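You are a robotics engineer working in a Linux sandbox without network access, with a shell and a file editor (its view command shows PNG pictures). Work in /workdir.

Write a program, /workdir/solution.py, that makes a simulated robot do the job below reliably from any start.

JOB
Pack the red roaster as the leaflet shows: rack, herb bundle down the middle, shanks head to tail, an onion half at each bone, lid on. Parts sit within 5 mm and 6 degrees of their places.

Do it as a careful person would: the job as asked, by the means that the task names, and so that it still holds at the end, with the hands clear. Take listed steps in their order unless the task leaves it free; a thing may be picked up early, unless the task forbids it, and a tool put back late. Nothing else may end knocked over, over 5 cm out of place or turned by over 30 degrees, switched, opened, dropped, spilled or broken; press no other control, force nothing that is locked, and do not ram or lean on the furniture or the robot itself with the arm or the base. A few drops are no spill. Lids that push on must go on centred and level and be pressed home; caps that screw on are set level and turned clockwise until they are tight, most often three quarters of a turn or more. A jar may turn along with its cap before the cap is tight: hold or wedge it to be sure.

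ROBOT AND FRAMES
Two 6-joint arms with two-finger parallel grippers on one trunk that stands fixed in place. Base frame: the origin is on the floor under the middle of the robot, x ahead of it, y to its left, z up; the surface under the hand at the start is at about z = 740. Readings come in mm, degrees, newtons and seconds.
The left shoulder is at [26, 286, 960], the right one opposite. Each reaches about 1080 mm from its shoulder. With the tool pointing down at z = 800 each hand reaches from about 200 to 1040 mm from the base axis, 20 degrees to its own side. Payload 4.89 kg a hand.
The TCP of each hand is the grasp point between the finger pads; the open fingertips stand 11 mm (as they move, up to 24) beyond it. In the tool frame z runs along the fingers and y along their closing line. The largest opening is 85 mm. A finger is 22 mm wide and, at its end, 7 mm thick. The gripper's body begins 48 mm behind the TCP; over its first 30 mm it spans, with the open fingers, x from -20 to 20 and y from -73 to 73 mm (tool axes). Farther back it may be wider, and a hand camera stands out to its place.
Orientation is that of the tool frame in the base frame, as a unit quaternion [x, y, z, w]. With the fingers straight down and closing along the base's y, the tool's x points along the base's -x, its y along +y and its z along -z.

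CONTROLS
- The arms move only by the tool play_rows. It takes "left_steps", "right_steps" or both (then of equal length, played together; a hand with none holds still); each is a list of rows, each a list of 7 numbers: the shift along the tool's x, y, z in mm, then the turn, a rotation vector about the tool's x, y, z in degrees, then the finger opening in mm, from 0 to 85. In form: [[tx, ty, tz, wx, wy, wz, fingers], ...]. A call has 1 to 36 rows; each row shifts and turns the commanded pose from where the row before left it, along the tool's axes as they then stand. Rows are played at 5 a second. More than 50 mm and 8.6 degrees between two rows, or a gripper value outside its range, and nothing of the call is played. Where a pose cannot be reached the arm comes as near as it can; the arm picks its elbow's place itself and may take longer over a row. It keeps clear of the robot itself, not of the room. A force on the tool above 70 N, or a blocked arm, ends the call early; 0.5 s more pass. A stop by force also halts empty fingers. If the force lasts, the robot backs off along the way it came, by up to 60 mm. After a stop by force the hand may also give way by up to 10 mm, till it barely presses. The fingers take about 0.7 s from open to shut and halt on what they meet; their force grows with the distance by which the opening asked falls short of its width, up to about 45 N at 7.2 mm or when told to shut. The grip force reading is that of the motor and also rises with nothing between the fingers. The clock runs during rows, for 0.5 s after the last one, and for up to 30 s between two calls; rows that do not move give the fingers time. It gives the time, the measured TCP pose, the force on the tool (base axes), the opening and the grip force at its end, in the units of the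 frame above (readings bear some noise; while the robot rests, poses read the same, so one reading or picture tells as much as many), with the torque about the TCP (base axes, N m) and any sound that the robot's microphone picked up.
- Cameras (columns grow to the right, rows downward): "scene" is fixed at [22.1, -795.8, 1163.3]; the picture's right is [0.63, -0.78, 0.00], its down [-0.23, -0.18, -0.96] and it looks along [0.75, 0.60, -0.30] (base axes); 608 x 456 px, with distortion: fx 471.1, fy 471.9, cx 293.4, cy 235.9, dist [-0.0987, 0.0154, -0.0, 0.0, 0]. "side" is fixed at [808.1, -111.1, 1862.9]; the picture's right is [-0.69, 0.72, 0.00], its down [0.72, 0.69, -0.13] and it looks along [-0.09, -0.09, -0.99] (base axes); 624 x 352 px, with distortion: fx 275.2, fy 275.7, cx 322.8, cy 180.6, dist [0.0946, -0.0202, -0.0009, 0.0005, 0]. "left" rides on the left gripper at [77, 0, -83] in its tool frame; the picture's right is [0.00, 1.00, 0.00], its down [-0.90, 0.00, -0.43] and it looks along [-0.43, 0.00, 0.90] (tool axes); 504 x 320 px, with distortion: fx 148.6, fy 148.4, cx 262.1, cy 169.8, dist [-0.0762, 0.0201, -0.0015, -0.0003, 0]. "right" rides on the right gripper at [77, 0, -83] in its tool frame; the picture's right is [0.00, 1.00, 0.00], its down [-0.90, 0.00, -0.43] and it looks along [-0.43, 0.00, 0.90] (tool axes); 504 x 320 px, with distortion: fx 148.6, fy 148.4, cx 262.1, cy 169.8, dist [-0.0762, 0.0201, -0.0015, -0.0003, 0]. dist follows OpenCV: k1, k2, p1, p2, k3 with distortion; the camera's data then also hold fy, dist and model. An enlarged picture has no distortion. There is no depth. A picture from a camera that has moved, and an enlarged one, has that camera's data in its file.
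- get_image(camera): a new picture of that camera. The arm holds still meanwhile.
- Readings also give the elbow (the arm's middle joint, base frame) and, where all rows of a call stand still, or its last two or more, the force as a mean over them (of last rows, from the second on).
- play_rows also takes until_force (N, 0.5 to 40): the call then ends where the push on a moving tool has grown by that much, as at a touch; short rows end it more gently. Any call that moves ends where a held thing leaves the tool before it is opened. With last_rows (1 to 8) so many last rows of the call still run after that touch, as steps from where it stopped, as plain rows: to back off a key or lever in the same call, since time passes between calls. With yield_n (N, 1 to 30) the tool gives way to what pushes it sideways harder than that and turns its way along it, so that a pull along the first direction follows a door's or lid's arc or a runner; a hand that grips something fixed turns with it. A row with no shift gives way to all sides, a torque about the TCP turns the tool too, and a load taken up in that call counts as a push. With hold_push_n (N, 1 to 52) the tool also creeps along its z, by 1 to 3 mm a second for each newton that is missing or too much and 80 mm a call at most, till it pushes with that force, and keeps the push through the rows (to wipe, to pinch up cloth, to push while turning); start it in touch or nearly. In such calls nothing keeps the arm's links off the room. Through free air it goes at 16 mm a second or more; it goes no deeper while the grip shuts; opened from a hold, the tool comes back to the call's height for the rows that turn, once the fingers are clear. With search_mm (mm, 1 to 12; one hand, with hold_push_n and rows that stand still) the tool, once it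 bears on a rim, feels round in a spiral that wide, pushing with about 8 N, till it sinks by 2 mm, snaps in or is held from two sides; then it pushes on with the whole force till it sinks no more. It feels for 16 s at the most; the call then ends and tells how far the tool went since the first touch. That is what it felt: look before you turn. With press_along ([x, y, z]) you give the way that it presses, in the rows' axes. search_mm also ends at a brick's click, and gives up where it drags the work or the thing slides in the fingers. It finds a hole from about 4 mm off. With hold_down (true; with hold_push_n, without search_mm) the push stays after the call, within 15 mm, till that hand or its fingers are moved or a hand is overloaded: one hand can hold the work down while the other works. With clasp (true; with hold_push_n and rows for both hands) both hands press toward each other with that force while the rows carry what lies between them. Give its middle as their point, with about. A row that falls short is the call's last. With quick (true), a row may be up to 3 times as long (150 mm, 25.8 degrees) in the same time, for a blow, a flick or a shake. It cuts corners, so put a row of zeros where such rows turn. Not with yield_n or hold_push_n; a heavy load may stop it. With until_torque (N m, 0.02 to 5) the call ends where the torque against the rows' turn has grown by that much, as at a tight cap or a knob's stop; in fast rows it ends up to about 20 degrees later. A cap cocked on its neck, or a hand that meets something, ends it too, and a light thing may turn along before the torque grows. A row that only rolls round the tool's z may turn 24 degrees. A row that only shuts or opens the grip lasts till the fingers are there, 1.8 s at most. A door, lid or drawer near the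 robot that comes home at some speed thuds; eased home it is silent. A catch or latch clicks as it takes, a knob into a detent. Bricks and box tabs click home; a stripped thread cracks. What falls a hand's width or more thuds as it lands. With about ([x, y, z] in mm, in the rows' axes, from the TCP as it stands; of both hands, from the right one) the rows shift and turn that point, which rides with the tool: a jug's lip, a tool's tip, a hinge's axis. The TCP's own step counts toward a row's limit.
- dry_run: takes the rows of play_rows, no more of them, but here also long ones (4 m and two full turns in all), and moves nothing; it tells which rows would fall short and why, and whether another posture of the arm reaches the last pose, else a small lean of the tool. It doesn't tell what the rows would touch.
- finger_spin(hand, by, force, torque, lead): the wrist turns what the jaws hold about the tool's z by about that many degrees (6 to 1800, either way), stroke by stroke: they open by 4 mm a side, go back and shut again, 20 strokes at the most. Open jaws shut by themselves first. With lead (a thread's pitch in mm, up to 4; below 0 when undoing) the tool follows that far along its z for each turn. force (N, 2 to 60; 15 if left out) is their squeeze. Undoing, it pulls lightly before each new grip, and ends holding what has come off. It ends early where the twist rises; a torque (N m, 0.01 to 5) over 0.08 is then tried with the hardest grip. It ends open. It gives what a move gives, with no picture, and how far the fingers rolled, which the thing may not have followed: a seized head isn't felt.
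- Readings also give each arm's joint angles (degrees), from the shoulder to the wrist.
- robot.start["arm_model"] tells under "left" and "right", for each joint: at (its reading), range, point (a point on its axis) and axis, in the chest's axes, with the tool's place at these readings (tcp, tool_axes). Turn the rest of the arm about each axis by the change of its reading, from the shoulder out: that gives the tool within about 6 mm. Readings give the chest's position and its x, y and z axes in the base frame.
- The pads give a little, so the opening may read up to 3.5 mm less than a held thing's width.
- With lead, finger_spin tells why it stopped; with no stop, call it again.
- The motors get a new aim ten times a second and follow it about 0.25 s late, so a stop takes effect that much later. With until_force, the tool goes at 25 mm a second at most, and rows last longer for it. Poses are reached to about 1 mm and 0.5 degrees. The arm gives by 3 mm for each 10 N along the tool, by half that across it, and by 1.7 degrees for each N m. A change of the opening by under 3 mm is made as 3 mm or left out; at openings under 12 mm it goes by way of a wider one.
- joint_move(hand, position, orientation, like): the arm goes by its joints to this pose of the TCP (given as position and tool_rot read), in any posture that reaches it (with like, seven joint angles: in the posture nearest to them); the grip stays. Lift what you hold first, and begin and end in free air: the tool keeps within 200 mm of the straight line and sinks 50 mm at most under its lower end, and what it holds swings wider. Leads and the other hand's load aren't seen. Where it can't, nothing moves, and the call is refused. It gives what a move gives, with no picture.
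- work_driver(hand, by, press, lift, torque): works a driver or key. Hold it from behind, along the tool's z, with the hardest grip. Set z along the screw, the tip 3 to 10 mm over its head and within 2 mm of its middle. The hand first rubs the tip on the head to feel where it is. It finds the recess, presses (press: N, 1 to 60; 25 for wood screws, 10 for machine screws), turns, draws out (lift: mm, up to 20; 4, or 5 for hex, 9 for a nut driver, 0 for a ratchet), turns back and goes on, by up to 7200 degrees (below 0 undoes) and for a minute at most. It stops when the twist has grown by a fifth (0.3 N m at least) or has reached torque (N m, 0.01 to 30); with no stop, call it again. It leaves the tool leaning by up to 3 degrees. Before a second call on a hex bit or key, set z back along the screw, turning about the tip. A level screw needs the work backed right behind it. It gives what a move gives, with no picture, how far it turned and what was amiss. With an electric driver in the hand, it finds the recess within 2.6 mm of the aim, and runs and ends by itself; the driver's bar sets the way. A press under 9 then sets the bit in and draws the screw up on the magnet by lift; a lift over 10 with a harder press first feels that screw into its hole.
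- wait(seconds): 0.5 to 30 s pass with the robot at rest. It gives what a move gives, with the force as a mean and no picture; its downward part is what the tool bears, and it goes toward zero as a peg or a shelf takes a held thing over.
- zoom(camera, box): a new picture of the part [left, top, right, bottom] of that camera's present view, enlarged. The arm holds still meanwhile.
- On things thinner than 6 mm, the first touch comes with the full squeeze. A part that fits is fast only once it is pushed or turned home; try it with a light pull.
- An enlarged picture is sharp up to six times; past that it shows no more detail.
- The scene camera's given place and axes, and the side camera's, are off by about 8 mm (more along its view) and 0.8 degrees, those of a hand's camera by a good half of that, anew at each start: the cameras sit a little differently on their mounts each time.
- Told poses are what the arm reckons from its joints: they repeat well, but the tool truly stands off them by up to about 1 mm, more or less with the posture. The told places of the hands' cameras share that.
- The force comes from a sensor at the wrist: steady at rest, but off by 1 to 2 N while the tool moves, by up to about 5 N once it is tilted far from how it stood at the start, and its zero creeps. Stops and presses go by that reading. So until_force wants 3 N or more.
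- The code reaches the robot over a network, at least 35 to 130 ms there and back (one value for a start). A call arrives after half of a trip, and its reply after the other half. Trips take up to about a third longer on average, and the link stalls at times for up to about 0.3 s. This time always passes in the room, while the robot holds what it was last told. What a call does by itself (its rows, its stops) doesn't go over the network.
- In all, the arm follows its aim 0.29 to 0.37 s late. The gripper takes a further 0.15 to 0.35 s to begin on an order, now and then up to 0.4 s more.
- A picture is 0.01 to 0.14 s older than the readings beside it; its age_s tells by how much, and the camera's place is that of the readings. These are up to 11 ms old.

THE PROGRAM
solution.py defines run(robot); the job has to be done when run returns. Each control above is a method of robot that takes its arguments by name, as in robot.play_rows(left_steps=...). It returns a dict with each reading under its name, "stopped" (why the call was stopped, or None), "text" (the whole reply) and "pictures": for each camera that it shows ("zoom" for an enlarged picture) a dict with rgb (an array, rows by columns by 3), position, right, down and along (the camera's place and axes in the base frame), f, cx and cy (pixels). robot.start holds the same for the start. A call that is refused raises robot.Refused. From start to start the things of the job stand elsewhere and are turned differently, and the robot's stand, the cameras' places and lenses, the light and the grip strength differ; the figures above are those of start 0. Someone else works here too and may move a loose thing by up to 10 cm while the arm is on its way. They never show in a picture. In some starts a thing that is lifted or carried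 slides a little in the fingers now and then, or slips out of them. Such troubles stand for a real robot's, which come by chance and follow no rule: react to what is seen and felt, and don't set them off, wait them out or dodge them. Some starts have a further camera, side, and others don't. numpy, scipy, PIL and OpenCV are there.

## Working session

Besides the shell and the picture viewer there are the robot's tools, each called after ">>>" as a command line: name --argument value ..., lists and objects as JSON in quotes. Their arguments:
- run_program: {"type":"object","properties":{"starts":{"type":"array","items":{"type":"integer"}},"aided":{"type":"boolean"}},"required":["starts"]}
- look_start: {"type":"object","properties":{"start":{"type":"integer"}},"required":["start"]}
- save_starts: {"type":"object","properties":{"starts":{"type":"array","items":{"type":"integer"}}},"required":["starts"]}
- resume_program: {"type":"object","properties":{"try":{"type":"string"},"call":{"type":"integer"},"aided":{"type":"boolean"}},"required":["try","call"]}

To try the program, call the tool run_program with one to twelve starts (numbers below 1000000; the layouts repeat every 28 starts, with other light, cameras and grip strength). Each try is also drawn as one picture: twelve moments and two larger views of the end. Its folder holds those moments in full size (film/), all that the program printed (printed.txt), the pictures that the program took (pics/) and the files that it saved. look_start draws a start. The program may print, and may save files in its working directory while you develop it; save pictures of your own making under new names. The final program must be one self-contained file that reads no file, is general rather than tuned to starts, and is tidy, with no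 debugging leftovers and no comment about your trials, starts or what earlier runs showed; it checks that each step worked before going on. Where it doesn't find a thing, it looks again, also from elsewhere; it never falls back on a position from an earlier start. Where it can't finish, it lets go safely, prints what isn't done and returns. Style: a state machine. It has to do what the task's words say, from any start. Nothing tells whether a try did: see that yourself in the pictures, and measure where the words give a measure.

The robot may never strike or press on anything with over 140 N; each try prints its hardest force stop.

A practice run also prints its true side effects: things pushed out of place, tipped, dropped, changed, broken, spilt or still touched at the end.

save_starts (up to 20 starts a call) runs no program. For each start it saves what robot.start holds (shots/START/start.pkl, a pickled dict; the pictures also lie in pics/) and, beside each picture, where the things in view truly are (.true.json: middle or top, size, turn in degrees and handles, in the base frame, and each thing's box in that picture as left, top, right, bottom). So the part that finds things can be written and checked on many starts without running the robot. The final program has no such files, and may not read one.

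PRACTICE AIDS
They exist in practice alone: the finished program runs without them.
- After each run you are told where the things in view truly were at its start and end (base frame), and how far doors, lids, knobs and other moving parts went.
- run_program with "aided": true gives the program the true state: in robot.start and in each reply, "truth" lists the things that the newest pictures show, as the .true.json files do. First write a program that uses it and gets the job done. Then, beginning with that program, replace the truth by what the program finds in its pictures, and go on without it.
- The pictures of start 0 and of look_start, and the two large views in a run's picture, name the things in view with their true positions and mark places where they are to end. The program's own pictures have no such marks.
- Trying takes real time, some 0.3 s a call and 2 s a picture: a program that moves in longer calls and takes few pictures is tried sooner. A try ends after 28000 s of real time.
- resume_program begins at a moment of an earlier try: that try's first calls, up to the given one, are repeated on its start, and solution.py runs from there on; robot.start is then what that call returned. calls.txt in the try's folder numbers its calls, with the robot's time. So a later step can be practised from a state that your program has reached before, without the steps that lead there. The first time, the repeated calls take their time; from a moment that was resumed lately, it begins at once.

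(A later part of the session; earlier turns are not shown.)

```bash
cd /workdir && cat src/e_job.py | sed -n 1,480p
```

```text
# ---------------------------------------------------------------------------------------------
# The job

Slot = namedtuple("Slot", "name shape pose")        # pose: in the roaster's frame

SLOTS = (
    Slot("rack", RACK, shift(0, 0, DECK)),
    Slot("herb bundle", HERB, shift(0, 0, DECK + HERB.rest)),
    Slot("left shank", SHANK, level(-28, 41, DECK + SHANK.rest, 0)),
    Slot("right shank", SHANK, level(28, -41, DECK + SHANK.rest, 180)),
    Slot("far onion half", ONION, shift(70, 38, DECK + ONION.rest)),
    Slot("near onion half", ONION, shift(-70, -38, DECK + ONION.rest)),
    Slot("lid", LID, shift(0, 0, LID_SEAT)),
)
COUNTS = {ROASTER: 1, LID: 1, RACK: 1, SHANK: 2, ONION: 2, HERB: 1}

FIRST_LOOKS = ((800, -50), (800, 200), (800, -350), (680, -50), (900, 50))  # all over the table
RACK_LOOKS = ((420, 15, 0), (300, 30, -1), (260, 42, 0), (300, 30, 1),      # distance, slant, side
              (200, 8, 0))
NARROWEST = 12.2            # on their way to a narrower opening the fingers would let go
MOST_SETBACKS, MOST_TRANSFERS = 50, 90
BAD_FITS = (ValueError, cv2.error)      # what a fit to a picture with nothing in it may raise


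class Job:
    """A state machine. Each state is a method that returns the next one, or None at the end.

        find_rack -> calibrate -> take_stock -> inspect -> choose -> finish
        choose -> aim -> measure -> make_plan -> grasp -> carry -> set_down -> inspect
        choose -> search -> inspect          the part that is due has not been seen
        aim -> nudge                         there is no grip on it
        any state -> recover -> take_stock   a check has failed
    """

    def __init__(self, robot):
        self.robot = robot
        self.left, self.right = Arm(robot, "left"), Arm(robot, "right")
        self.arm = self.left
        self.things = []
        self.hints = {}             # for each shape, where to begin looking for a missing one
        self.filled = {}            # for each filled slot's name, the thing in it
        self.spots = []             # places where food may be put down: (position, cost)
        self.homes = {}             # where the rack and the lid stood on the table
        self.calibrated = []
        self.slots = []             # the empty slots of the step in hand
        self.line = []              # things to move for that step, of which one is enough
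        self.queue = []             # those of them that have not been tried yet
        self.thing = None           # the one whose turn it is
        self.arms = []              # the arms that may take it, the better one first
        self.plan = None
        self.in_hand = None         # pose of the held thing in the tool frame
        self.fruitless = []         # the shapes sought in vain on the whole table
        self.most_filled = 0
        self.mishaps = 0            # since the job last got further
        self.alarms = 0             # checks in a row at which something seemed to have moved
        self.setbacks = self.transfers = 0

    def run(self):
        state = self.find_rack
        while state and self.setbacks < MOST_SETBACKS + 3:
            try:
                state = state()
            except (Retry, self.robot.Refused, *BAD_FITS) as trouble:
                print(f"Setback: {trouble}")
                self.setbacks += 1
                state = self.recover if self.setbacks < MOST_SETBACKS else self.finish
            except GiveUp as reason:
                print(f"Cannot go on: {reason}")
                self.setbacks = max(self.setbacks + 1, MOST_SETBACKS)
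                state = self.finish
        missing = [slot.name for slot in SLOTS if slot.name not in self.filled]
        print("Not in place: " + ", ".join(missing) if missing else "The roaster is packed.")

    # -- What is known ---------------------------------------------------------------------

    def known(self, shape):
        return [thing for thing in self.things if thing.shape is shape]

    def lacks(self, shape):
        return len(self.known(shape)) < COUNTS[shape]

    def others(self, thing):
        return [other for other in self.things if other is not thing]

    def forget(self, thing):
        self.things = self.others(thing)
        self.hints[thing.shape] = thing.pose[:2, 3]
        self.vacate(thing)

    def vacate(self, thing):
        self.filled = {name: other for name, other in self.filled.items() if other is not thing}

    @property
    def roaster(self):
        return self.known(ROASTER)[0]

    def wall_distance(self, point):
        """How far a point lies outside the roaster's wall."""
        if self.lacks(ROASTER):
            return np.inf
        return oval_distance(apply(inverse(self.roaster.pose), [point]), 117, 82)[0]

    def in_roaster(self, pose):
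        return self.wall_distance(pose[:3, 3]) < 0

    def open_side(self, point):
        """The way out from the roaster's wall for a point at its foot; for any other, zero."""
        if not 0 <= self.wall_distance(point) < 55:
            return np.zeros(3)
        x, y, _ = apply(inverse(self.roaster.pose), point)
        return self.roaster.pose[:3, :3] @ unit(np.array([x - np.clip(x, -40, 40), y, 0]))

    def covers(self, thing):
        """Whether a rack or lid lies on the roaster or leans on it."""
        return (thing.shape.firm and thing.pose[2, 3] > TABLE + 40
                and gap(thing.pose, self.roaster.pose) < 200)

    def contents(self):
        return [thing for thing in self.things
                if thing.shape is not ROASTER and self.in_roaster(thing.pose)]

    def move_roaster(self, pose):
        """Take a new measure of the roaster; what lies in it goes along."""
        pose = min((pose @ turn for turn in ROASTER.turns()),
                   key=lambda turned: abs(wrap(yaw_of(turned) - yaw_of(self.roaster.pose))))
        change = pose @ inverse(self.roaster.pose)
        for thing in self.contents() + [self.roaster]:
            thing.pose = change @ thing.pose

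    def fills(self, thing, slot):
        """Whether a thing lies well in a slot. At first it has to lie better than is asked."""
        error = inverse(self.roaster.pose @ slot.pose) @ thing.pose
        turned = 0.0 if thing.shape is ONION else abs(wrap(yaw_of(error), thing.shape.period))
        settled = thing.corrections >= 2 or self.filled.get(slot.name) is thing
        most_off, most_turned = (4.0, 5.0) if settled else (3.0, 3.5)
        return (thing.shape is slot.shape and thing.is_level
                and np.linalg.norm(error[:3, 3]) < most_off and turned < most_turned)

    # -- Looking ---------------------------------------------------------------------------

    def use(self, arm):
        """One arm works at a time, with the other one out of its way."""
        if arm is not self.arm:
            self.arm.park()
            self.arm = arm

    def nearer_arm(self, point):
        """The right arm, which serves the roaster, unless the point is too far for it."""
        spare = [arm.reach(placed(DOWN, point))[0] for arm in (self.right, self.left)]
        return self.right if spare[0] > min(-30.0, spare[1]) and point[1] < 330 else self.left

    def look(self, arm, point, radius, distance, slant=8.0, aside=0.0, swing=0.0):
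        self.use(arm)
        arm.go(arm.viewpoint(point, distance, slant, aside, swing))
        return arm.picture(ball(point, radius, 30))

    def look_twice(self, arm, point, radius, distance, aside):
        """A picture from either side; after a mishap from new places, in case of glare.

        At the foot of the roaster both are taken from the open side, where its wall hides nothing.
        """
        chance = np.random.default_rng(self.setbacks + self.transfers)
        slant, swing = chance.uniform((-4, -40), (14, 40)) if self.mishaps else (8.0, 0.0)
        ahead, left, _ = turn_z(-arm.bearing(point) - swing)[:3, :3] @ self.open_side(point)
        slant, aside = slant - 30 * ahead, np.interp(abs(left), (0, 1), (aside, 16))
        first = aside if arm.pose[1, 3] > point[1] else -aside
        return [self.look(arm, point, radius, distance, slant, angle + 32 * left, swing)
                for angle in (first, -first)]

    def without_others(self, views, thing):
        """The views with all other food marked as out of sight."""
        for other in self.others(thing):
            views = [other.shape.hide(view, other.pose) for view in views]
        return views

    def refit(self, thing, views):
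        """Measure a thing in two pictures. False if they do not show it near its last place."""
        shape, views = thing.shape, self.without_others(views, thing)
        fits = [shape.measure(views, thing.pose)] + shape.locate(views, thing.pose[:3, 3], 30)
        pose, share = shape.best(views, fits)
        if share < shape.least_share or gap(pose, thing.pose) > 45:
            return False
        supports = (DECK,) if self.in_roaster(pose) and not shape.firm else shape.supports
        flat = shape.flattened(views, pose, share, supports)
        thing.pose, thing.is_level = (pose, False) if flat is None else (flat, True)
        return True

    def find_rim(self, views):
        """The roaster's pose, near its last one, and the share of its rim that fits."""
        last = self.roaster.pose
        guesses = [last] + ROASTER.candidates(views[0], last[:3, 3], 120)[:2]
        return max((ROASTER.measure(views, guess) for guess in guesses), key=lambda fit: fit[1])

    def scan(self, point, half, aside=16):
        """Look for whatever is missing, round a point of the table."""
        point = np.r_[point, TABLE + 25]
        views = self.look_twice(self.nearer_arm(point), point, half + 10, 200 + 0.85 * half, aside)
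        for shape in COUNTS:
            rest = self.without_others(views, None)
            for pose, _ in shape.locate(rest, point, half) if self.lacks(shape) else ():
                taken = any(gap(pose, thing.pose) < 60 if shape.firm else
                            thing.shape.distance(apply(inverse(thing.pose), [pose[:3, 3]]))[0] < 0
                            for thing in self.things if thing.shape is shape or not shape.firm)
                if self.lacks(shape) and not taken:
                    self.things.append(Thing(shape, pose))

    def seek(self, shape, scans):
        """Make these scans, for as long as a thing of this shape is missing."""
        for scan in scans:
            if self.lacks(shape):
                self.scan(*scan)

    def seek_everywhere(self, shape):
        x = self.homes[RACK][0, 3]
        places = list(itertools.product((x - 130, x + 90), range(-520, 521, 208)))
        places.sort(key=lambda place: np.linalg.norm(place - self.hints[shape]))
        self.seek(shape, [(place, 160) for place in places])

    def verify(self, is_unmoved, name):
        """Act on a single picture's word that something has moved, unless it always says so."""
        if not is_unmoved and self.alarms < 2:
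            self.alarms += 1
            raise Retry(f"the {name} has moved")

    def glance(self, border):
        """One picture of the thing whose turn it is, from where the hand stands."""
        thing = self.thing
        view = self.arm.picture(ball(thing.pose[:3, 3], thing.shape.size + border, 30))
        return self.without_others([view], thing)

    def check_thing(self):
        """See that the thing still lies where it is to be gripped."""
        shape, start = self.thing.shape, self.plan.start
        pose, share = shape.fit(self.glance(20), start, (10, 10, 1, 0.5, 0.5, 10), (8, 5, 3, 2.5))
        self.verify(share > 0.7 * shape.least_share and gap(pose, start) < 5, shape.name)

    def check_load(self):
        """See whether the thing has slid in the fingers, and allow for that."""
        shape, guess = self.thing.shape, self.thing.pose
        pose, share = shape.fit(self.glance(10), guess, (8, 1, 4, 1, 10, 2), (8, 5, 3, 2.5))
        slide, turn = np.linalg.norm(untwist(inverse(guess) @ pose).reshape(2, 3), axis=1)
        if share > 0.7 * shape.least_share and (shape is RACK or slide > 8 or turn > 13):
            self.in_hand = inverse(self.arm.pose) @ pose

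    def check_roaster(self):
        """See that the roaster still stands under the food in the hand."""
        view = self.arm.picture(apply(self.roaster.pose, ROASTER.points))
        pose, share = self.find_rim([self.thing.shape.hide(view, self.thing.pose)])
        self.verify(share > 0.35 and gap(pose, self.roaster.pose) < 5, ROASTER.name)

    # -- Handling --------------------------------------------------------------------------

    def feel_for(self, tool, **options):
        """Bring the open fingers to a tool pose. If they meet something, note where."""
        arm = self.arm
        arm.move(tool, **options)
        if miss_of(arm.pose, tool) > 3:
            self.thing.bumps.extend(fingertips(arm.pose, arm.opening))
            raise Retry(f"the fingers did not get to the {self.thing.shape.name}")

    def sink_fingers(self, width):
        """Feel for the ground, so that the fingertips close just over it on a part this wide."""
        arm = self.arm
        if arm.move(raised(arm.pose, -12), step=0.7, until_force=3.0):
            now, then = (apply(arm.pose, gripper_points(round(opening)))[:, 2].min()
                         for opening in (arm.opening, width))
            arm.go(raised(arm.pose, max(0.3, 0.6 + now - then)))

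    def close_on_food(self, width):
        """Send the fingers well inside a width: at a mere touch they may shut with full force."""
        arm, bite = self.arm, self.thing.shape.bite
        arm.fingers(width - bite)
        if arm.squeeze < 1 and arm.asked - bite > NARROWEST:
            arm.fingers(arm.asked - bite)

    def holds(self):
        """Whether the thing is in the hand. A slack grip on food is taken up in small steps."""
        arm, shape = self.arm, self.thing.shape
        for _ in range(0 if shape.firm else 4):
            lack = shape.squeeze - arm.squeeze
            if lack < 2.5 or arm.squeeze < 1 or arm.asked <= NARROWEST:
                break
            arm.fingers(max(NARROWEST, arm.asked - min(lack / 3.5, 2.5)))
        return arm.squeeze > 2.5 and arm.opening > 0.5 * self.plan.grip.hold.width

    def check_hold(self):
        if not self.holds():
            raise Retry(f"the {self.thing.shape.name} has left the hand")

    def hover(self, tool):
        """The tool pose over this one at which the hand and its load pass over everything."""
        rise = max(0.0, TRAVEL - tool[2, 3])
        if self.in_hand is not None:
            lowest = apply(tool @ self.in_hand, self.thing.shape.points)[:, 2].min()
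            rise = max(rise, TABLE + 112 - lowest)
        return self.arm.within_reach(raised(tool, rise))

    def rise(self):
        """Lift the hand clear of everything, straight up for a start."""
        start = self.arm.pose
        if start[2, 3] < TRAVEL - 10:
            over = raised(start, min(LIFT, TRAVEL - start[2, 3]))
            self.arm.move(over, self.hover(start), step=20)

    def lift(self):
        """Lift the load; at the end of the arm's reach, draw it in toward the shoulder as well."""
        arm, start = self.arm, self.arm.pose
        way = (arm.shoulder - start[:3, 3]) * [1, 1, 0]
        nearer = shift(*unit(way) * 45 * ramp(np.linalg.norm(way), 960, 1010)) @ start
        arm.go(raised(start, 20), raised(nearer, LIFT), self.hover(nearer), step=20)

    def feel_down(self, tool):
        """Lower the load toward a tool pose until it rests. Gives how far over the pose that is."""
        arm, touch = self.arm, self.thing.shape.touch
        clear = LIFT if self.mishaps or any(map(self.lacks, COUNTS)) else 35.0
        arm.go(self.hover(tool), raised(tool, LIFT), raised(tool, clear), step=15)
        if arm.move(raised(tool, 6), step=3.0, until_force=touch):
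            self.check_hold()
            arm.go(raised(arm.pose, 6))
        arm.move(raised(tool, 4), raised(tool, -12), step=0.8, until_force=touch)
        return arm.pose[2, 3] - tool[2, 3]

    def let_go(self, margin):
        """Open each finger by a margin, and take the hand away."""
        arm = self.arm
        self.thing.pose, self.in_hand = arm.pose @ self.in_hand, None
        arm.fingers(arm.opening + 2 * margin + 1)
        arm.go(backed(arm.pose), step=10)
        self.rise()

    def put_back(self):
        self.rise()
        self.feel_down(self.plan.start @ inverse(self.in_hand))
        self.let_go(self.plan.pick_margin)

    def lay_down_rack(self):
        """Lower a rack that has swung round in the fingers onto its first place, by feel.

        The torque tells which way it sticks out: the less there is, the farther it hangs down.
        """
        arm, (x, y) = self.arm, self.homes[RACK][:2, 3]
        about_x, about_y, _ = arm.reading[arm.name + "_torque"]
        yaw = yaw_of(arm.pose @ DOWN) - np.degrees(np.arctan2(-about_x, about_y))
        height = TRAVEL + 110 * ramp(np.hypot(about_x, about_y), 0.17, 0.1)
        over = level(x - 110, y, height, yaw) @ DOWN
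        arm.go(arm.within_reach(raised(arm.pose, height - arm.pose[2, 3])), over, step=20, turn=4)
        arm.move(raised(over, TABLE + 30 - height), step=4.0, until_force=RACK.touch)
        arm.fingers(30)

    def empty_hand(self):
        """Put back what the hand holds, or note where it was lost; then lift the hand clear."""
        arm = self.arm
        if self.in_hand is not None and self.holds():
            self.put_back()
        elif self.in_hand is not None:
            if self.thing.shape is RACK and arm.opening > 2:
                self.lay_down_rack()
            self.thing.pose, self.in_hand = arm.pose @ self.in_hand, None
            self.forget(self.thing)
        if arm.pose[2, 3] < TRAVEL - 40:
            arm.fingers(max(arm.opening + 6, 20))
            arm.move(backed(arm.pose, 30), step=10)
        self.rise()

    def push(self, tool, way):
        """Lower the shut fingers to a tool pose, or until they press, and push along a way."""
        arm = self.arm
        arm.asked = 0.0
        arm.go(self.hover(backed(tool)))
        arm.go(backed(tool), backed(tool, 10), step=4.0, until_force=5.0)
        if arm.move(raised(tool, -4), step=0.8, until_force=3.5):
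            arm.go(raised(arm.pose, -2.0))
        arm.move(shift(*way) @ arm.pose, step=1.5, until_force=10.0)
        arm.move(shift(*-0.1 * way) @ arm.pose, backed(arm.pose, 30), step=10)
        self.rise()

    def spare_places(self):
        """Stances in which to put the thing down away from the roaster, for a better grip later."""
        thing, shape = self.thing, self.thing.shape
        if shape.firm:
            return [stance(shape, self.homes[shape] @ turn) for turn in shape.turns()
                    if shape in self.homes]
        chance, stances = np.random.default_rng(self.transfers), []
        yaws = [yaw_of(self.roaster.pose @ slot.pose) for slot in self.slots if slot.shape is shape]
        for (spot, cost), (laying, lean_cost), yaw in itertools.product(
                self.spots, shape.layings(thing.pose), range(0, 360, 30)):
            pose = raised(level(*spot, yaw), -apply(laying, shape.points)[:, 2].min()) @ laying
            turn = min((abs(wrap(yaw - wanted, shape.period)) for wanted in yaws), default=0)
            cost += lean_cost + 0.008 * turn + chance.uniform(0, 0.4 * self.mishaps)
            if clearance(apply(pose, shape.points[::7]), self.others(thing)) > 8:
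                stances.append(Stance(cost, pose, spot[2]))
        return stances

    # -- States ----------------------------------------------------------------------------

    def find_rack(self):
        """Look over the table for the rack's grid of holes."""
        for x, y in FIRST_LOOKS:
            point = np.array([x, y, TABLE + PLATE])
            view = self.look(self.nearer_arm(point), point, 260, 480, 18)
            for pose in RACK.guesses([view], point, 220):
                self.things = [Thing(RACK, placed(pose, (*pose[:2, 3], point[2])))]
                return self.calibrate
        raise GiveUp("the rack is nowhere to be seen")

    def calibrate(self):
        """Find how each camera sits on its hand, from pictures of the rack."""
        rack, = self.things
        for arm in (self.right, self.left):
            if arm in self.calibrated:
                continue
            swing, sightings = 70 - 12 * (self.setbacks % 4), []
            for distance, slant, side in RACK_LOOKS:
                view = self.look(arm, rack.pose[:3, 3], 125, distance, slant, swing=side * swing)
                found = find_holes(view, placed(np.eye(4), rack.pose[:3, 3]), (150, 150))
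                if found:
                    sightings.append((view, *found[1:]))
            if len(sightings) < 4:
                raise Retry("too few pictures show the rack")
            mount, pose, miss = calibrate(sightings)
            if miss > 0.8 + 0.2 * self.setbacks:
                raise Retry("the pictures of the rack do not agree")
            arm.mount, rack.pose = mount, pose
            self.calibrated.append(arm)
        self.homes[RACK] = rack.pose
        x, y = rack.pose[:2, 3]
        self.hints = {shape: np.array([x, y - 300] if shape.firm else [x + 20, y + 190])
                      for shape in COUNTS}
        return self.take_stock

    def take_stock(self):
        """Look for what is missing, where it is likeliest to be."""
        x, y = self.homes[RACK][:2, 3]
        for shape in reversed(COUNTS):
            place = np.minimum(self.hints[shape], [x + 160, 560])
            self.seek(shape, [(place, 240), (place, 130)])
        self.seek_everywhere(ROASTER)
        if self.lacks(ROASTER):
            raise GiveUp("the roaster is nowhere to be seen")
        if not self.spots:
            near = max(self.roaster.pose[0, 3] - 70, x - 105)
            self.spots = [((near + dx, y, TABLE), dx / 60) for dx in (0, 70, 140)]
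        return self.inspect

    def inspect(self):
        """Measure the roaster and what lies in it or on it."""
        roaster = self.roaster
        covers = [thing for thing in self.things if self.covers(thing)]
        middle = roaster.pose[:3, 3] + [0, 0, 70]
        views = self.look_twice(self.right, middle, 150, 260, 20 if covers else 12)
        if not covers:
            pose, share = self.find_rim(views)
            if share < ROASTER.least_share:
                self.forget(roaster)
                raise Retry("the roaster is not where it was")
            self.move_roaster(pose)
        food = [thing for thing in self.contents() if not thing.shape.firm]
        on_top = covers or food or self.contents()
        lost = [thing for thing in on_top if not self.refit(thing, views)]
        for thing in lost:
            self.forget(thing)
        if lost:
            raise Retry(f"the {lost[0].shape.name} is not where it was in the roaster")
        self.filled = {slot.name: thing for slot in SLOTS for thing in self.contents()
                       if self.fills(thing, slot)}
        return self.choose

    def choose(self):
        """Take the leaflet's first step that is not done, and a thing to do it with.

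        What lies askew in the roaster, or belongs to a later step, is moved first, from the top.
        """
        empty = [slot for slot in SLOTS if slot.name not in self.filled]
        if not empty:
            return self.finish
        self.transfers += 1
        if self.transfers > MOST_TRANSFERS:
            raise GiveUp("too many attempts")
```

```bash
cd /workdir && cat src/c_shapes.py | sed -n 1,460p
```

```text
# ---------------------------------------------------------------------------------------------
# Colours

def redness(image):
    red, blue = hues(image)
    return ramp(red, 0.45, 0.75) * ramp(blue, 0.25, 0.1)


def purpleness(image):
    red, blue = hues(image)
    return ramp(red + blue, 0.25, 0.55) * ramp(blue, 0.0, 0.12)


def disc(radius):
    return cv2.getStructuringElement(cv2.MORPH_ELLIPSE, (2 * int(radius) + 1,) * 2)


def dip(chart, width):
    """How far a map lies under its surroundings, in patches up to this many pixels wide."""
    return cv2.morphologyEx(blurred(chart, 0.5 + width / 40), cv2.MORPH_CLOSE, disc(width / 2),
                            borderType=cv2.BORDER_REPLICATE) - chart


def brownness(image, pace):
    """Patches of brown or green on a paler and greyer ground."""
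    blue = hues(blurred(image, 2 / pace))[1]
    contrast = dip(np.log(image.min(2) + 6.0), 90 / pace) + 1.5 * dip(blue, 90 / pace)
    return ramp(contrast, 0.6, 1.0) * ramp(blue, -0.05, -0.2) * (1 - redness(image))


# ---------------------------------------------------------------------------------------------
# Shapes: how each kind of thing looks, what room it takes and how it can be held

BOARD = 12.0                # top of the prep board over the table
RACK_FOOT = 4.0             # floor of the roaster over the table
DECK = RACK_FOOT + PLATE    # top of the rack's plate, in the roaster
LID_SEAT = 80.0             # foot of the lid, on the roaster

Jaws = namedtuple("Jaws", "tool width")         # tool: its pose in the part's frame
Grip = namedtuple("Grip", "entry hold cost")    # the jaws as they meet the part and as they hold it


def pinch(point, width, depth, lean=0.0, pitch=0.0, yaw=0.0, cost=0.0, skew=0.0):
    """The grip whose fingertips pass a point by this depth.

    With a skew the fingers meet the part at an angle, and swing it square as they close.
    """
    axes = turn_x(lean) @ turn_y(pitch) @ turn_z(yaw) @ DOWN @ shift(0, 0, depth - fingertip(width))
    return Grip(Jaws(shift(*point) @ turn_z(skew) @ axes, width + 0.5 * abs(skew)),
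                Jaws(shift(*point) @ axes, width), cost)


def curve_normals(pixels):
    """The outward normals of a closed curve in a picture."""
    along = unit(np.roll(pixels, -1, 0) - np.roll(pixels, 1, 0))
    normals = np.c_[along[:, 1], -along[:, 0]]
    return normals * np.sign(((pixels - pixels.mean(0)) * normals).sum())


def beyond(*overshoots):
    """The signed distance from a solid, given how far points lie past each of its faces."""
    overshoots = np.array(overshoots)
    return np.linalg.norm(np.maximum(overshoots, 0), axis=0) + np.minimum(overshoots.max(0), 0)


def box_distance(points, middle, half):
    return beyond(*(np.abs(points - middle) - half).T)


def oval_distance(points, half_x, half_y, power=3.1):
    """The signed distance from an upright superellipse, to first order."""
    x, y = np.abs(points[:, 0]) / half_x + 1e-6, np.abs(points[:, 1]) / half_y + 1e-6
    size = (x ** power + y ** power) ** (1 / power)
    slope = np.hypot((x / size) ** (power - 1) / half_x, (y / size) ** (power - 1) / half_y)
    return (size - 1) / slope


class Shape:
    """A kind of thing.

    Each kind has a name, a size (its radius), points on its surface, a plan (its outline from
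    above) and a slack (how well edges fit it). It also tells its outline in a picture, maps of
    how much a picture looks like it, the distance of points from it, and its grips.
    """

    rest = 0.0              # height of the frame over what the part rests on
    sight = 0.0             # height, in the frame, of the plane in which the part is looked for
    band = (4, 12)          # the strip round its plan that should look different from it
    period = 180            # the turn about z after which it is the same again
    supports = (0.0,)       # heights over the table that it may rest on
    level_tilt = 2.5        # how much a level part may seem to lean
    leeway = LOOSE
    least_share = 0.5       # of its outline, that has to fit the pictures
    firm = True             # whether it may be gripped with full force
    touch = 10.0            # N that show it has been set down

    @staticmethod
    def pallors(red, green, blue):
        """Measures of which one at least rises across the outline, from the part to its ground."""
        return [np.minimum(green, blue)]

    def turns(self):
        """The turns that leave the part as it was."""
        return [turn_z(yaw) for yaw in range(0, 360, self.period)]

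    def hide(self, view, pose):
        """The view with this part marked as out of sight."""
        return view

    def fit(self, views, guess, leeway, spans=(10, 7, 4, 3, 2.5)):
        return fit_outline(self, views, guess, leeway, spans)

    def measure(self, views, guess):
        """The pose near a guess that fits the pictures best, and the share that fits."""
        return self.fit(views, guess, self.leeway)

    def merit(self, views, pose, share):
        """How far a fit is to be believed."""
        return share

    def best(self, views, fits):
        return max(fits, key=lambda fit: self.merit(views, *fit))

    def candidates(self, view, middle, half):
        """Level poses near a point, at its height, that suit the picture; the best come first."""
        pace, extent = 2.0, np.abs(self.plan).max() + self.band[1]
        frame = shift(middle[0], middle[1], middle[2] + self.sight)
        image, in_sight, points = rectify(view, frame, (half + extent,) * 2, pace)
        inside, around = (np.where(in_sight, chart, blind).astype(np.float32)
                          for chart, blind in zip(self.maps(image, pace), (0.2, 0.4)))
        size = int(extent / pace) + 1
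        yaws = np.arange(0, self.period, 4 if extent > 100 else 10)
        scores = []
        for yaw in yaws:
            stamp = np.zeros((2 * size + 1,) * 2, np.uint8)
            corners = (self.plan @ turn_z(yaw)[:2, :2].T / pace + size) * 8
            cv2.fillPoly(stamp, [np.round(corners).astype(np.int32)], 1, shift=3)
            away = cv2.distanceTransform(1 - stamp, cv2.DIST_L2, 3) * pace
            band = (away > self.band[0]) & (away <= self.band[1])
            scores.append(cv2.filter2D(inside, -1, stamp / stamp.sum())
                          - cv2.filter2D(around, -1, band / band.sum()))
        best, turn = np.max(scores, 0), np.argmax(scores, 0)
        best[(np.abs(points - frame[:3, 3])[..., :2] > half).any(-1)] = -1
        found = []
        while best.max() > 0.3 and len(found) < 4:
            peak = np.unravel_index(np.argmax(best), best.shape)
            found.append(level(*points[peak][:2], middle[2], yaws[turn[peak]]))
            local = apply(inverse(found[-1]), points)[..., :2]
            best[(np.abs(local) < np.abs(self.plan).max(0) + 8).all(-1)] = -1
        return found

    def guesses(self, views, middle, half):
        """Poses near a point at which the candidates of two pictures meet."""
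        lift = np.array([0, 0, self.sight])
        for support in self.supports if np.ptp(self.supports) > 20 else [np.mean(self.supports)]:
            place = middle[0], middle[1], TABLE + support + self.rest
            for pair in itertools.product(*(self.candidates(view, place, half) for view in views)):
                point, miss = crossing(views, [pose[:3, 3] + lift for pose in pair])
                if miss < 10 and -20 < point[2] - self.sight - place[2] < 90:
                    yield placed(pair[0], point - lift)

    def locate(self, views, middle, half):
        """Every (pose, share) near a point in which two pictures show the part, best first."""
        fits = [self.measure(views, guess) for guess in self.guesses(views, middle, half)]
        return sorted((fit for fit in fits if fit[1] > self.least_share
                       and fit[0][2, 3] > TABLE + self.rest - 8), key=lambda fit: -fit[1])

    def seems_level(self, pose):
        return tilt_of(pose) < self.level_tilt

    def flattened(self, views, pose, share, supports):
        """The exact pose if the pictures show the part level on one of these supports, or None."""
        height = max(pose[2, 3] - TABLE - self.rest, min(supports))
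        support = min(supports, key=lambda support: abs(support - height))
        guess = level(pose[0, 3], pose[1, 3], TABLE + support + self.rest, yaw_of(pose))
        off = abs(support - height)
        if off > 9 or tilt_of(pose) > max(14 * (not self.firm), self.level_tilt):
            return None
        flat, flat_share = self.fit(views, guess, FLAT, (7, 4, 3, 2.5))
        return flat if off < 4.5 and self.seems_level(pose) or flat_share > share - 0.05 else None


class Roaster(Shape):
    """Known by the inner edge of its red rim. The frame lies in its foot, x along its length."""

    name, size, slack, sight, band = "roaster", 145.0, 1.0, 87.3, (0, 7)
    leeway = FLAT
    points = oval(120.4, 85.6, 3.09, 160) + [0, 0, sight]
    plan = points[:, :2]

    def outline(self, view, pose):
        return self.points, -curve_normals(view.project(apply(pose, self.points)))

    def maps(self, image, pace):
        line = np.maximum(redness(image), ramp(dip(-hues(image)[0], 12 / pace), 0.06, 0.16))
        return 1 - redness(image), 1 - cv2.dilate(line, disc(3 / pace))

    def measure(self, views, guess):
        return self.fit(views, placed(guess, (guess[0, 3], guess[1, 3], TABLE)), FLAT)

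    def distance(self, points):
        """Points have to keep to the side of the wall that the lowest of them is on."""
        flare = 0.1 * np.clip(points[:, 2], 0, 88)
        outside = oval_distance(points, 111.6 + flare, 76.8 + flare) - 2.3
        wall = outside * np.sign(outside[np.argmin(points[:, 2])]) - 2.3
        return np.minimum(beyond(wall, points[:, 2] - 88),
                          box_distance(np.abs(points), (133, 0, 76), (12, 36, 7)))


class Lid(Shape):
    """Known by the bead round its edge. The frame lies in its foot, x along its length."""

    name, size, slack, sight, band = "lid", 130.0, 1.5, 9.3, (3, 14)
    supports, touch = (0.0, LID_SEAT), 12.0
    points = oval(121.4, 86.4, 3.15, 160) + [0, 0, sight]
    plan = oval(126.3, 91.3, 3.15, 60)[:, :2]

    @staticmethod
    def pallors(red, green, blue):
        return [150 * (green + 4) / (red + 4)]

    def outline(self, view, pose):
        pixels = view.project(apply(pose, self.points))
        normals = curve_normals(pixels)
        return self.points - 4.9 * sight_planes(view, pixels, normals)[0] @ pose[:3, :3], normals

    def maps(self, image, pace):
        return (redness(image),) * 2

    def knob(self, view, middle, half):
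        """A point on the line of sight to the darkest grey patch that has red round it."""
        pace = 2.0
        image, in_sight, points = rectify(view, shift(*middle[:2], TABLE + 90), (half, half), pace)
        dark = dip(np.log(image[..., 0] + 6), 70 / pace)
        grey = ramp(np.abs(hues(image)).sum(0), 0.7, 0.3)
        score = blurred(dark * grey * in_sight, 10 / pace) * blurred(redness(image), 25 / pace)
        return points.reshape(-1, 3)[np.argmax(score)]

    def guesses(self, views, middle, half):
        """Level poses, and poses that lean every way under the knob."""
        yield from super().guesses(views, middle, half)
        point, miss = crossing(views, [self.knob(view, middle, half + 60) for view in views])
        if miss < 10 and TABLE + 58 < point[2] < TABLE + 170:
            for lean in np.r_[oval(20, 20, 2, 4), oval(42, 42, 2, 4)]:
                yield twist(np.r_[point, lean]) @ shift(0, 0, -52)

    def distance(self, points):
        return np.minimum(beyond(oval_distance(points, 126.3, 91.3), points[:, 2] - 34),
                          box_distance(points, (0, 0, 40), (19, 19, 20)))

    def grips(self, pose):
        return [pinch((0, 0, 52), 37.5, 18, yaw=yaw, cost=0.3 * (yaw != 0)) for yaw in (0, 90)]


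class Rack(Shape):
    """Known by its holes. The frame lies in the top of its plate, x along its length."""

    name, size, rest, supports, touch = "rack", 115.0, PLATE, (0.0, RACK_FOOT), 9.0
    points = oval(109.5, 74.5, 3.1, 60)

    def guesses(self, views, middle, half):
        """The first pose that any picture gives: flat on the table, higher up, or leaning."""
        planes = [shift(0, 0, PLATE), shift(0, 0, 80)] + [
            level(0, 0, 55, yaw) @ turn_x(40) for yaw in (0, 180, 90, 270)]
        for plane, view in itertools.product(planes, views):
            found = find_holes(view, shift(*middle[:2], TABLE) @ plane, (half + self.size,) * 2)
            if found:
                return [found[0]]
        return []

    def fit(self, views, guess, leeway, spans=None):
        holes, sightings = hole_points(HOLES), []
        for view in views:
            spots = hole_spots(view, guess, (self.size, 80))
            if len(spots):
                miss, index = cKDTree(spots).query(apply(guess, holes))
                sightings.append((view, holes[miss < 7], view.project(spots[index[miss < 7]])))
        if sum(len(points) for _, points, _ in sightings) < 8:
            return guess, 0.0
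        pose, good = fit_holes(sightings, guess, leeway)
        in_sight = sum(view.sees(view.project(apply(pose, holes))).sum() for view in views)
        return pose, good.sum() / max(in_sight, 15)

    def distance(self, points):
        """From the two upright handles."""
        return box_distance(np.abs(points), (79, 0, 26), (13, 2, 27))

    def grips(self, pose):
        """By the edges of a handle, which keeps the rack from sagging; else by its faces."""
        return ([pinch((-79, 0, 32), 26.0, 0, lean, 0, yaw, abs(lean) / 8)
                 for lean, yaw in itertools.product((0, -20, 20, -40, 40), (-90, 90))]
                + [pinch((-79, 0, 16), 4.0, 0, 0, pitch, yaw, 4)
                   for pitch, yaw in itertools.product((0, -15, -30, -45), (0, 180))])


class Food(Shape):
    """A solid of rings round an axis, with the frame in its middle.

    A ring is its place on the axis, its radius, and the radius's waves: cos, sin and cos 2.
    """

    supports, level_tilt, firm, touch = (0.0, BOARD), 5.0, False, 3.5
    bite = 6.5              # how far under its width the fingers are sent
    squeeze = 12.0          # N that hold it well and do it no harm
    axis, rings = np.eye(4), ()

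    def __init__(self):
        rings = np.array([ring + (0,) * (5 - len(ring)) for ring in self.rings], float)
        run = np.r_[0, np.cumsum(np.hypot(*np.diff(rings[:, :2], axis=0).T))]
        self.profile = np.stack([np.interp(np.linspace(0, run[-1], int(run[-1] / 2)), run, column)
                                 for column in rings.T], 1)
        self.angles = np.arange(0.0, 360.0, 5.0)
        cos, sin = np.cos(np.radians(self.angles)), np.sin(np.radians(self.angles))
        radii = self.profile[:, 1:] @ [np.ones_like(cos), cos, sin, cos * cos - sin * sin]
        along = self.profile[:, :1] + np.zeros_like(radii)
        self.skin = apply(self.axis, np.stack([along, radii * cos, radii * sin], -1))
        self.skin[..., 2] = np.maximum(self.skin[..., 2], -self.rest)
        self.points = self.skin.reshape(-1, 3)
        self.plan = cv2.convexHull(self.points[:, :2].astype(np.float32))[:, 0]
        self.size = float(np.linalg.norm(self.points, axis=1).max())

    def ring(self, along):
        """The radius at places on the axis, and the two offsets of the ring's middle."""
        return [np.interp(along, self.profile[:, 0], column) for column in self.profile.T[1:4]]

    def silhouette(self, view, pose):
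        """The part's mask in a picture, and the pixels of its points."""
        pixels = view.project(apply(pose, self.skin))
        mask = np.zeros(view.free.shape, np.uint8)
        for ring in range(0, len(pixels) - 1, 2):
            fill_hull(mask, pixels[ring:ring + 3].reshape(-1, 2), 1)
        return mask, pixels.reshape(-1, 2)

    def hide(self, view, pose):
        view = copy.copy(view)
        view.free = view.free * (1 - self.silhouette(view, pose)[0])
        return view

    def outline(self, view, pose):
        mask, pixels = self.silhouette(view, pose)
        contours = cv2.findContours(mask, cv2.RETR_EXTERNAL, cv2.CHAIN_APPROX_NONE)[0]
        if not contours or len(max(contours, key=len)) < 30:
            return np.zeros((0, 3)), np.zeros((0, 2))
        curve = gaussian_filter1d(max(contours, key=len)[:, 0] * 1.0, 3, axis=0, mode="wrap")
        normals = curve_normals(curve)
        in_frame = ((curve > 3) & (curve < view.size - 4)).all(1)
        keep = np.nonzero(in_frame)[0][::1 + len(curve) // 200]
        nearest = cKDTree(pixels).query(curve[keep] + 12 * normals[keep])[1]
        return self.points[nearest], normals[keep]

    def distance(self, points):
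        along, y, z = apply(self.axis.T, points).T
        radius, middle_y, middle_z = self.ring(along)
        return beyond(np.hypot(y - middle_y, z - middle_z) - radius - 1.0,
                      np.abs(along) - self.profile[-1, 0])

    def rested(self, views, pose):
        """The pose, moved along the line of sight until the part is down on a board or the rack."""
        sight = unit(sum(unit(view.eye - pose[:3, 3]) for view in views))
        return shift(*sight * -self.afloat(pose) / sight[2]) @ pose

    def afloat(self, pose):
        """How far the part would hang over the highest thing that it is likely to rest on."""
        return max(0.0, apply(pose, self.points)[:, 2].min() - TABLE - DECK)

    def merit(self, views, pose, share):
        return share * (1 - 0.3 * ramp(self.afloat(pose), 2, 12))

    def layings(self, pose):
        """Orientations in which to lay the part down, each with a cost for not being upright."""
        return [(np.eye(4), 0.0)]


class Shank(Food):
    """x runs to the bone; upright, the herb crust lies between +y and +z."""

    name, slack, period, rest, least_share, squeeze = "shank", 2.0, 360, 26.0, 0.42, 19.0
    leeway = (40, 40, 40, 0.02, 20, 40)
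    rings = (
        (-62.5, 4.2, -0.5, -2.0), (-59, 12.3, 0.3, -2.8), (-55, 17.0, 0.4, -3.4, -0.5),
        (-50, 20.3, 0.5, -3.0, -0.9), (-44, 23.4, 0.5, -2.8, -1.1), (-37, 24.8, 0.1, -2.9, -1.6),
        (-30, 25.4, -0.1, -3.5, -1.3), (-22, 26.1, 0.5, -3.7, -0.3), (-14, 24.7, 0.5, -2.7, -0.3),
        (-6, 22.7, 1.1, -1.6, -0.8), (2, 20.0, 0.7, -1.9, -1.2), (10, 17.7, 0.2, -2.3, -1.0),
        (18, 15.4, -0.9, -2.9), (26, 13.0, 0.3, -3.3), (34, 10.9, 2.1, -3.5), (41, 9.5, 0.8, -2.7),
        (46, 7.7, 0.9, -2.5), (50, 5.3, 0.5, -3.6), (54, 5.2, 0.4, -4.0), (58, 6.6, 0.4, -4.2),
        (62.5, 6.7, 0.5, -4.0),
    )

    @staticmethod
    def pallors(red, green, blue):
        return [np.minimum(green, blue), 150 * (blue + 4) / (np.maximum(red, green) + 4)]

    def maps(self, image, pace):
        return (brownness(image, pace),) * 2

    def crust_turn(self, views, pose):
        """The turn about x that lays the model's crust on the one seen."""
        skin = self.skin[(self.profile[:, 0] > -50) & (self.profile[:, 0] < 28)]
        points, outward = apply(pose, skin), unit(skin * [0, 1, 1]) @ pose[:3, :3].T
        votes = np.zeros(len(self.angles))
        for view in views:
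            pixels = view.project(points)
            facing = ramp((outward * unit(view.eye - points)).sum(-1), 0.2, 0.6) * view.sees(pixels)
            red, blue = np.subtract(hues(sample(view.colour, pixels)), view.cast()[:, None, None])
            votes += (facing * ramp(blue, 0.0, -0.25) * np.clip((0.14 - red) / 0.1, -1, 1)).sum(0)
        turns = np.arange(-180.0, 180.0)
        crust = ramp(np.abs(wrap(self.angles - 45 - turns[:, None])), 58, 42)
        return turn_x(turns[np.argmax(crust @ votes)])

    def measure(self, views, guess):
        pose = self.fit(views, guess, self.leeway)[0]
        guesses = [pose, self.rested(views, pose)] if self.afloat(pose) > 3 else [pose]
        rolled = [pose @ self.crust_turn(views, pose) for pose in guesses]
        fits = [self.fit(views, pose, self.leeway, (6, 4, 2.5)) for pose in rolled]
        return self.best(views, fits)

    def seems_level(self, pose):
        return abs(pitch_of(pose)) < 3.5

    def layings(self, pose):
        """A shank on its side is rolled back in steps that the wrist can lean through."""
        roll = roll_of(pose)
        step = roll if abs(roll) < 58 else np.sign(roll) * min(56, abs(roll) / 2 + 12)
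        return [(turn_x(roll - part * step), 8 * (1 - part))
                for part in ((1, 0.5, 0) if abs(roll) > 15 else (1,))]

    def grips(self, pose):
        """By the thick end, or by the taper where the fingers need room: that is less sure."""
        thick = itertools.product((-24, -14), (0, -12, 12, -25, 25), (8, 4, 0))
        taper = itertools.product((4, 7, 10, 13, 16), (0, -5, 5, -10, 10, -16, 16), (4, 0))
        found = []
        for (along, pitch, depth), lean, yaw in itertools.product(
                (*thick, *taper), np.linspace(-37.5, 37.5, 13), (0, 180)):
            lean = lean - roll_of(pose)
            middle = np.r_[along, self.ring(along)[1:]]
            axes = turn_x(lean) @ turn_y(pitch)
            local = (self.points - middle) @ axes[:3, :3]
            across = local[(np.abs(local[:, 0]) < 11) & (local[:, 2] > -depth), 1]
            middle += axes[:3, 1] * (across.max() + across.min()) / 2
            width = np.ptp(across) + np.interp(along, (0, 13), (1.0, 3.0))
            cost = 0.1 * max(0, along + 10) + {8: 0.0, 4: 0.4, 0: 3.0}[depth]
            found.append(pinch(middle, width, depth, lean, pitch, yaw, cost))
        return found


class Onion(Food):
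    """z runs from the flat base up to the cut face."""

    name, slack, period, rest, axis = "onion half", 1.2, 5, 14.0, turn_y(-90)
    leeway, least_share = (40, 40, 40, 15, 15, 0.02), 0.45
    rings = ((-14, 20.7), (-9, 22.0), (-4, 22.2), (0, 21.4), (4, 20.3), (9, 18.2), (14, 14.5))
    face = oval(14.4, 14.4, 2, 48) + [0, 0, 14]

    @staticmethod
    def pallors(red, green, blue):
        return [np.minimum(green, blue), 300 * (green + 4) / (red + blue + 8)]

    def outline(self, view, pose):
```

```bash
cd /workdir && cat src/b_vision.py
```

```text
# ---------------------------------------------------------------------------------------------
# Fitting a pose to what is seen

# Leeways: how far a fit may shift and turn from its first guess, in the part's axes.
LOOSE = (40, 40, 40, 40, 40, 40)
FLAT = (40, 40, 0.05, 0.02, 0.02, 40)


def sight_planes(view, pixels, normals):
    """The planes through the camera and these short lines in its picture: normals and offsets."""
    along = np.c_[-normals[:, 1], normals[:, 0]]
    planes = unit(np.cross(view.rays(pixels), view.rays(pixels + along)))
    return planes, planes @ view.eye


def crossing(views, points):
    """Where two cameras' lines of sight through these points meet, and by how much they miss."""
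    first, second = (unit(point - view.eye) for view, point in zip(views, points))
    far = np.linalg.lstsq(np.c_[first, -second], views[1].eye - views[0].eye, rcond=None)[0]
    ends = views[0].eye + far[0] * first, views[1].eye + far[1] * second
    return (ends[0] + ends[1]) / 2, np.linalg.norm(ends[0] - ends[1])


def settle(pose, points, planes, offsets, guess, leeway, scale):
    """The pose that lays the part's points into their planes. Also gives each point's miss."""
    stiff = 1 / np.square(leeway)
    for _ in range(4):
        miss = (apply(pose, points) * planes).sum(1) - offsets
        local = planes @ pose[:3, :3]
        slope = np.c_[local, np.radians(np.cross(points, local))]
        weight = 0.25 / (1 + (miss / scale) ** 2) ** 2
        step = np.linalg.solve((slope.T * weight) @ slope + np.diag(stiff),
                               -(slope.T * weight) @ miss - stiff * untwist(inverse(guess) @ pose))
        pose = pose @ twist(step)
    return pose, (apply(pose, points) * planes).sum(1) - offsets


def find_edges(shape, view, points, normals, span):
    """Where the picture turns from strong colour to pale, within span mm along each normal.

    Gives the pixels, whether each is an edge, and whether each point is in sight.
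    """
    pixels = view.project(points)
    offsets = np.linspace(-span - 3, span + 3, 61)
    pace = offsets[1] - offsets[0]
    per_mm = normals / view.mm_per_pixel(points)[:, None]
    probes = pixels[:, None] + per_mm[:, None] * offsets[:, None]
    profiles = np.array(shape.pallors(*np.moveaxis(sample(view.colour, probes), -1, 0)))
    blur = max(0.8, span / 6, np.median(view.mm_per_pixel(points))) / pace
    rise = gaussian_filter1d(profiles, blur, order=1, mode="nearest") * blur * 2.5
    contrast = rise / (gaussian_filter1d(profiles, blur, mode="nearest") + 10)
    hidden = gaussian_filter1d(1.0 - view.sees(probes), blur, mode="nearest") > 0.05
    peak = (rise >= np.roll(rise, 1, -1)) & (rise > np.roll(rise, -1, -1))
    contrast *= peak & ~hidden & (np.abs(offsets) <= span)
    score = contrast * np.exp(-0.5 * (offsets / span) ** 2)
    kind, row = score.max(2).argmax(0), np.arange(len(points))
    best = score[kind, row].argmax(1).clip(1, 59)
    before, top, after = (rise[kind, row, best + k] for k in (-1, 0, 1))
    fine = (0.5 * (before - after) / np.minimum(before - 2 * top + after, -1e-6)).clip(-1, 1)
    found = contrast[kind, row, best] > 0.22
    return pixels + per_mm * (offsets[best] + fine * pace)[:, None], found, ~hidden[:, 30]


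def fit_outline(shape, views, guess, leeway, spans):
    """Fit a shape's outline to pictures. Gives the pose and the share of the outline that fits."""
    pose, share = guess, 0.0
    for span in spans:
        points, planes, offsets, in_sight = [], [], [], 0
        for view in views:
            outline, normals = shape.outline(view, pose)
            if len(outline) < 5:
                continue
            pixels, found, visible = find_edges(shape, view, apply(pose, outline), normals, span)
            plane, offset = sight_planes(view, pixels[found], normals[found])
            points.append(outline[found])
            planes.append(plane)
            offsets.append(offset)
            in_sight += (visible | found).sum()
        if sum(map(len, points)) < 15:
            return pose, 0.0
        pose, miss = settle(pose, np.concatenate(points), np.concatenate(planes),
                            np.concatenate(offsets), guess, leeway, max(1.2, span / 2))
        share = (np.abs(miss) < shape.slack).sum() / max(in_sight, 40)
    return pose, share


def rectify(view, frame, half, pace):
    """The picture as it lies on a frame's x-y plane, and which of its pixels were in sight."""
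    x, y = (np.arange(-size, size + pace / 2, pace) for size in half)
    points = apply(frame, np.stack([*np.meshgrid(x, y), np.zeros((len(y), len(x)))], -1))
    pixels = view.project(points).astype(np.float32)
    fine = pace / max(view.mm_per_pixel(frame[:3, 3]), 0.05)
    colour = blurred(view.colour, fine / 2) if fine > 2 else view.colour
    image = cv2.remap(colour, pixels, None, cv2.INTER_LINEAR, borderMode=cv2.BORDER_REPLICATE)
    return image, cv2.remap(view.free, pixels, None, cv2.INTER_NEAREST) > 0, points


def hues(colour):
    """How much more red, and more blue, than green there is, as logarithms."""
    logs = np.log(colour + 6.0)
    return logs[..., 0] - logs[..., 1], logs[..., 2] - logs[..., 1]


def ramp(value, low, high):
    """0 at low and beyond, 1 at high and beyond."""
    return np.clip((value - low) / (high - low), 0, 1)


# ---------------------------------------------------------------------------------------------
# The rack, known by its holes. Its frame lies in the top of its plate, x along its length.

HOLE_PITCH = (17.74, 17.64)
HOLES = np.array([(i, j) for i in range(-5, 6) for j in range(-3, 4)
                  if abs(i) + abs(j) <= 6 and (j or abs(i) < 4)])
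PLATE = 9.2                 # top of the plate over the rack's feet


def hole_spots(view, frame, half):
    """The middles of dark dots that are a hole's size on this plane."""
    pace = 0.6
    image, in_sight, points = rectify(view, frame, half, pace)
    shade = np.log(image.mean(2) + 8)
    ring = cv2.circle(np.zeros((21, 21), np.uint8), (10, 10), 10, 1, 1)
    depth = cv2.erode(blurred(shade, 1.2), ring) - blurred(shade, 2)
    clear = cv2.erode(in_sight.astype(np.uint8), ring, borderValue=0) > 0
    peaks = (depth == cv2.dilate(depth, np.ones((15, 15)))) & (depth > 0.1) & clear
    grid = np.stack(np.mgrid[-8:9, -8:9][::-1], -1)
    spots = []
    for row, column in zip(*np.nonzero(peaks)):
        patch = shade[row - 8:row + 9, column - 8:column + 9]
        dark = np.clip((shade[row, column] - patch) / depth[row, column] + 0.75, 0, 0.4)
        dark *= np.linalg.norm(grid, axis=-1) < 8.5
        middle = (dark[..., None] * grid).sum((0, 1)) / dark.sum() * pace
        spots.append(points[row, column] + frame[:3, :2] @ middle)
    return np.reshape(spots, (-1, 3))


def largest_lattice(spots):
    """The largest square grid among plane points: its cells and the points that fill them."""
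    best = np.zeros((0, 2), int), np.zeros(0, int)
    if len(spots) < 12:
        return best
    tree = cKDTree(spots)
    for seed in range(len(spots)):
        step = spots[tree.query(spots[seed], 2)[1][1]] - spots[seed]
        miss, near = tree.query(spots[seed] + [-step[1], step[0]])
        if seed in best[1] or miss > 3 or not 13 < np.linalg.norm(step) < 24:
            continue
        mapping = np.r_[np.c_[step, spots[near] - spots[seed], spots[seed]], [[0, 0, 1]]]
        for size in (1, 2, 3, 5, 7, 10):
            cells = np.array(list(itertools.product(range(-size, size + 1), repeat=2)))
            miss, index = tree.query(cv2.perspectiveTransform(cells[None] * 1.0, mapping)[0])
            cells, index = cells[miss < 3], index[miss < 3]
            mapping = cv2.findHomography(cells * 1.0, spots[index])[0] if len(cells) > 5 else None
            if mapping is None:
                break
        if mapping is not None and len(cells) == len(set(index)) > len(best[0]):
            best = cells, index
    return best


def hole_points(cells):
    """Where these cells of the grid of holes lie in the rack's frame."""
    return np.c_[cells * HOLE_PITCH, np.zeros(len(cells))]


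def flat_fit(points, spots):
    """The level pose that lays these points of the rack on these spots."""
    axes = np.linalg.lstsq(np.c_[points[:, :2], np.ones(len(points))], spots, rcond=None)[0]
    return level(*axes[2], np.degrees(np.arctan2(axes[0, 1], axes[0, 0])))


def fit_holes(sightings, guess, leeway=LOOSE):
    """The rack's pose from sightings (view, holes, their pixels), and which holes fit it."""
    planes, offsets = zip(*(sight_planes(view, pixels, np.tile(normal, (len(pixels), 1)))
                            for normal in np.eye(2) for view, _, pixels in sightings))
    points = np.concatenate([holes for _, holes, _ in sightings] * 2)
    pose = guess
    for scale in (30, 3, 0.7):
        pose, miss = settle(pose, points, np.concatenate(planes), np.concatenate(offsets),
                            guess, leeway, scale)
    return pose, np.hypot(*miss.reshape(2, -1)) < 1.5


def find_holes(view, frame, half):
    """Search a plane for the rack. Gives its pose, the holes seen and their pixels, or None."""
    spots = hole_spots(view, frame, half)
    cells, index = largest_lattice(apply(inverse(frame), spots)[:, :2])
    if len(cells) < 24:
        return None
    known = set(map(tuple, HOLES))
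    layouts = [turned - np.round(turned.mean(0)).astype(int) + offset
               for turned in (cells, cells[:, ::-1] * [1, -1])
               for offset in itertools.product(range(-3, 4), repeat=2)]
    hits = [np.array([tuple(cell) in known for cell in layout]) for layout in layouts]
    best = np.argmax([hit.sum() - 0.01 * np.abs(layout.mean(0)).sum()
                      for hit, layout in zip(hits, layouts)])
    points, spots = hole_points(layouts[best][hits[best]]), spots[index[hits[best]]]
    guess = frame @ flat_fit(points, apply(inverse(frame), spots))
    pose, good = fit_holes([(view, points, view.project(spots))], guess)
    points, pixels = points[good], view.project(spots[good])
    if abs(yaw_of(pose)) > 90:
        pose, points = pose @ turn_z(180), -points
    return (pose, points, pixels) if len(points) >= 24 and pose[2, 3] > TABLE - 25 else None


def calibrate(sightings):
    """The camera's true place on its mount, from pictures of the rack lying flat on the table.

    Gives the correction, the rack's pose and the largest mean miss of any picture, in mm.
    """
    def rack_at(q):
        return level(q[0], q[1], TABLE + PLATE + q[2], q[3])

    def misses(q):
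        for view, points, pixels in sightings:
            world = apply(rack_at(q), points)
            yield (view.project(world, view.told @ twist(q[4:])) - pixels) * view.mm_per_pixel(
                world)[:, None]

    def residuals(q):
        doubts = np.r_[q[2] / 0.3, q[4:7] / 6.0, q[7:] / 0.7]
        return np.r_[np.concatenate(list(misses(q))).ravel(), doubts]

    view, points, pixels = sightings[0]
    flat = flat_fit(points, view.on_plane(pixels, TABLE + PLATE))
    first = np.r_[flat[:2, 3], 0, yaw_of(flat), np.zeros(6)]
    q = least_squares(residuals, first, loss="soft_l1", f_scale=1.0).x
    return twist(q[4:]), rack_at(q), max(np.linalg.norm(miss, axis=1).mean() for miss in misses(q))
```

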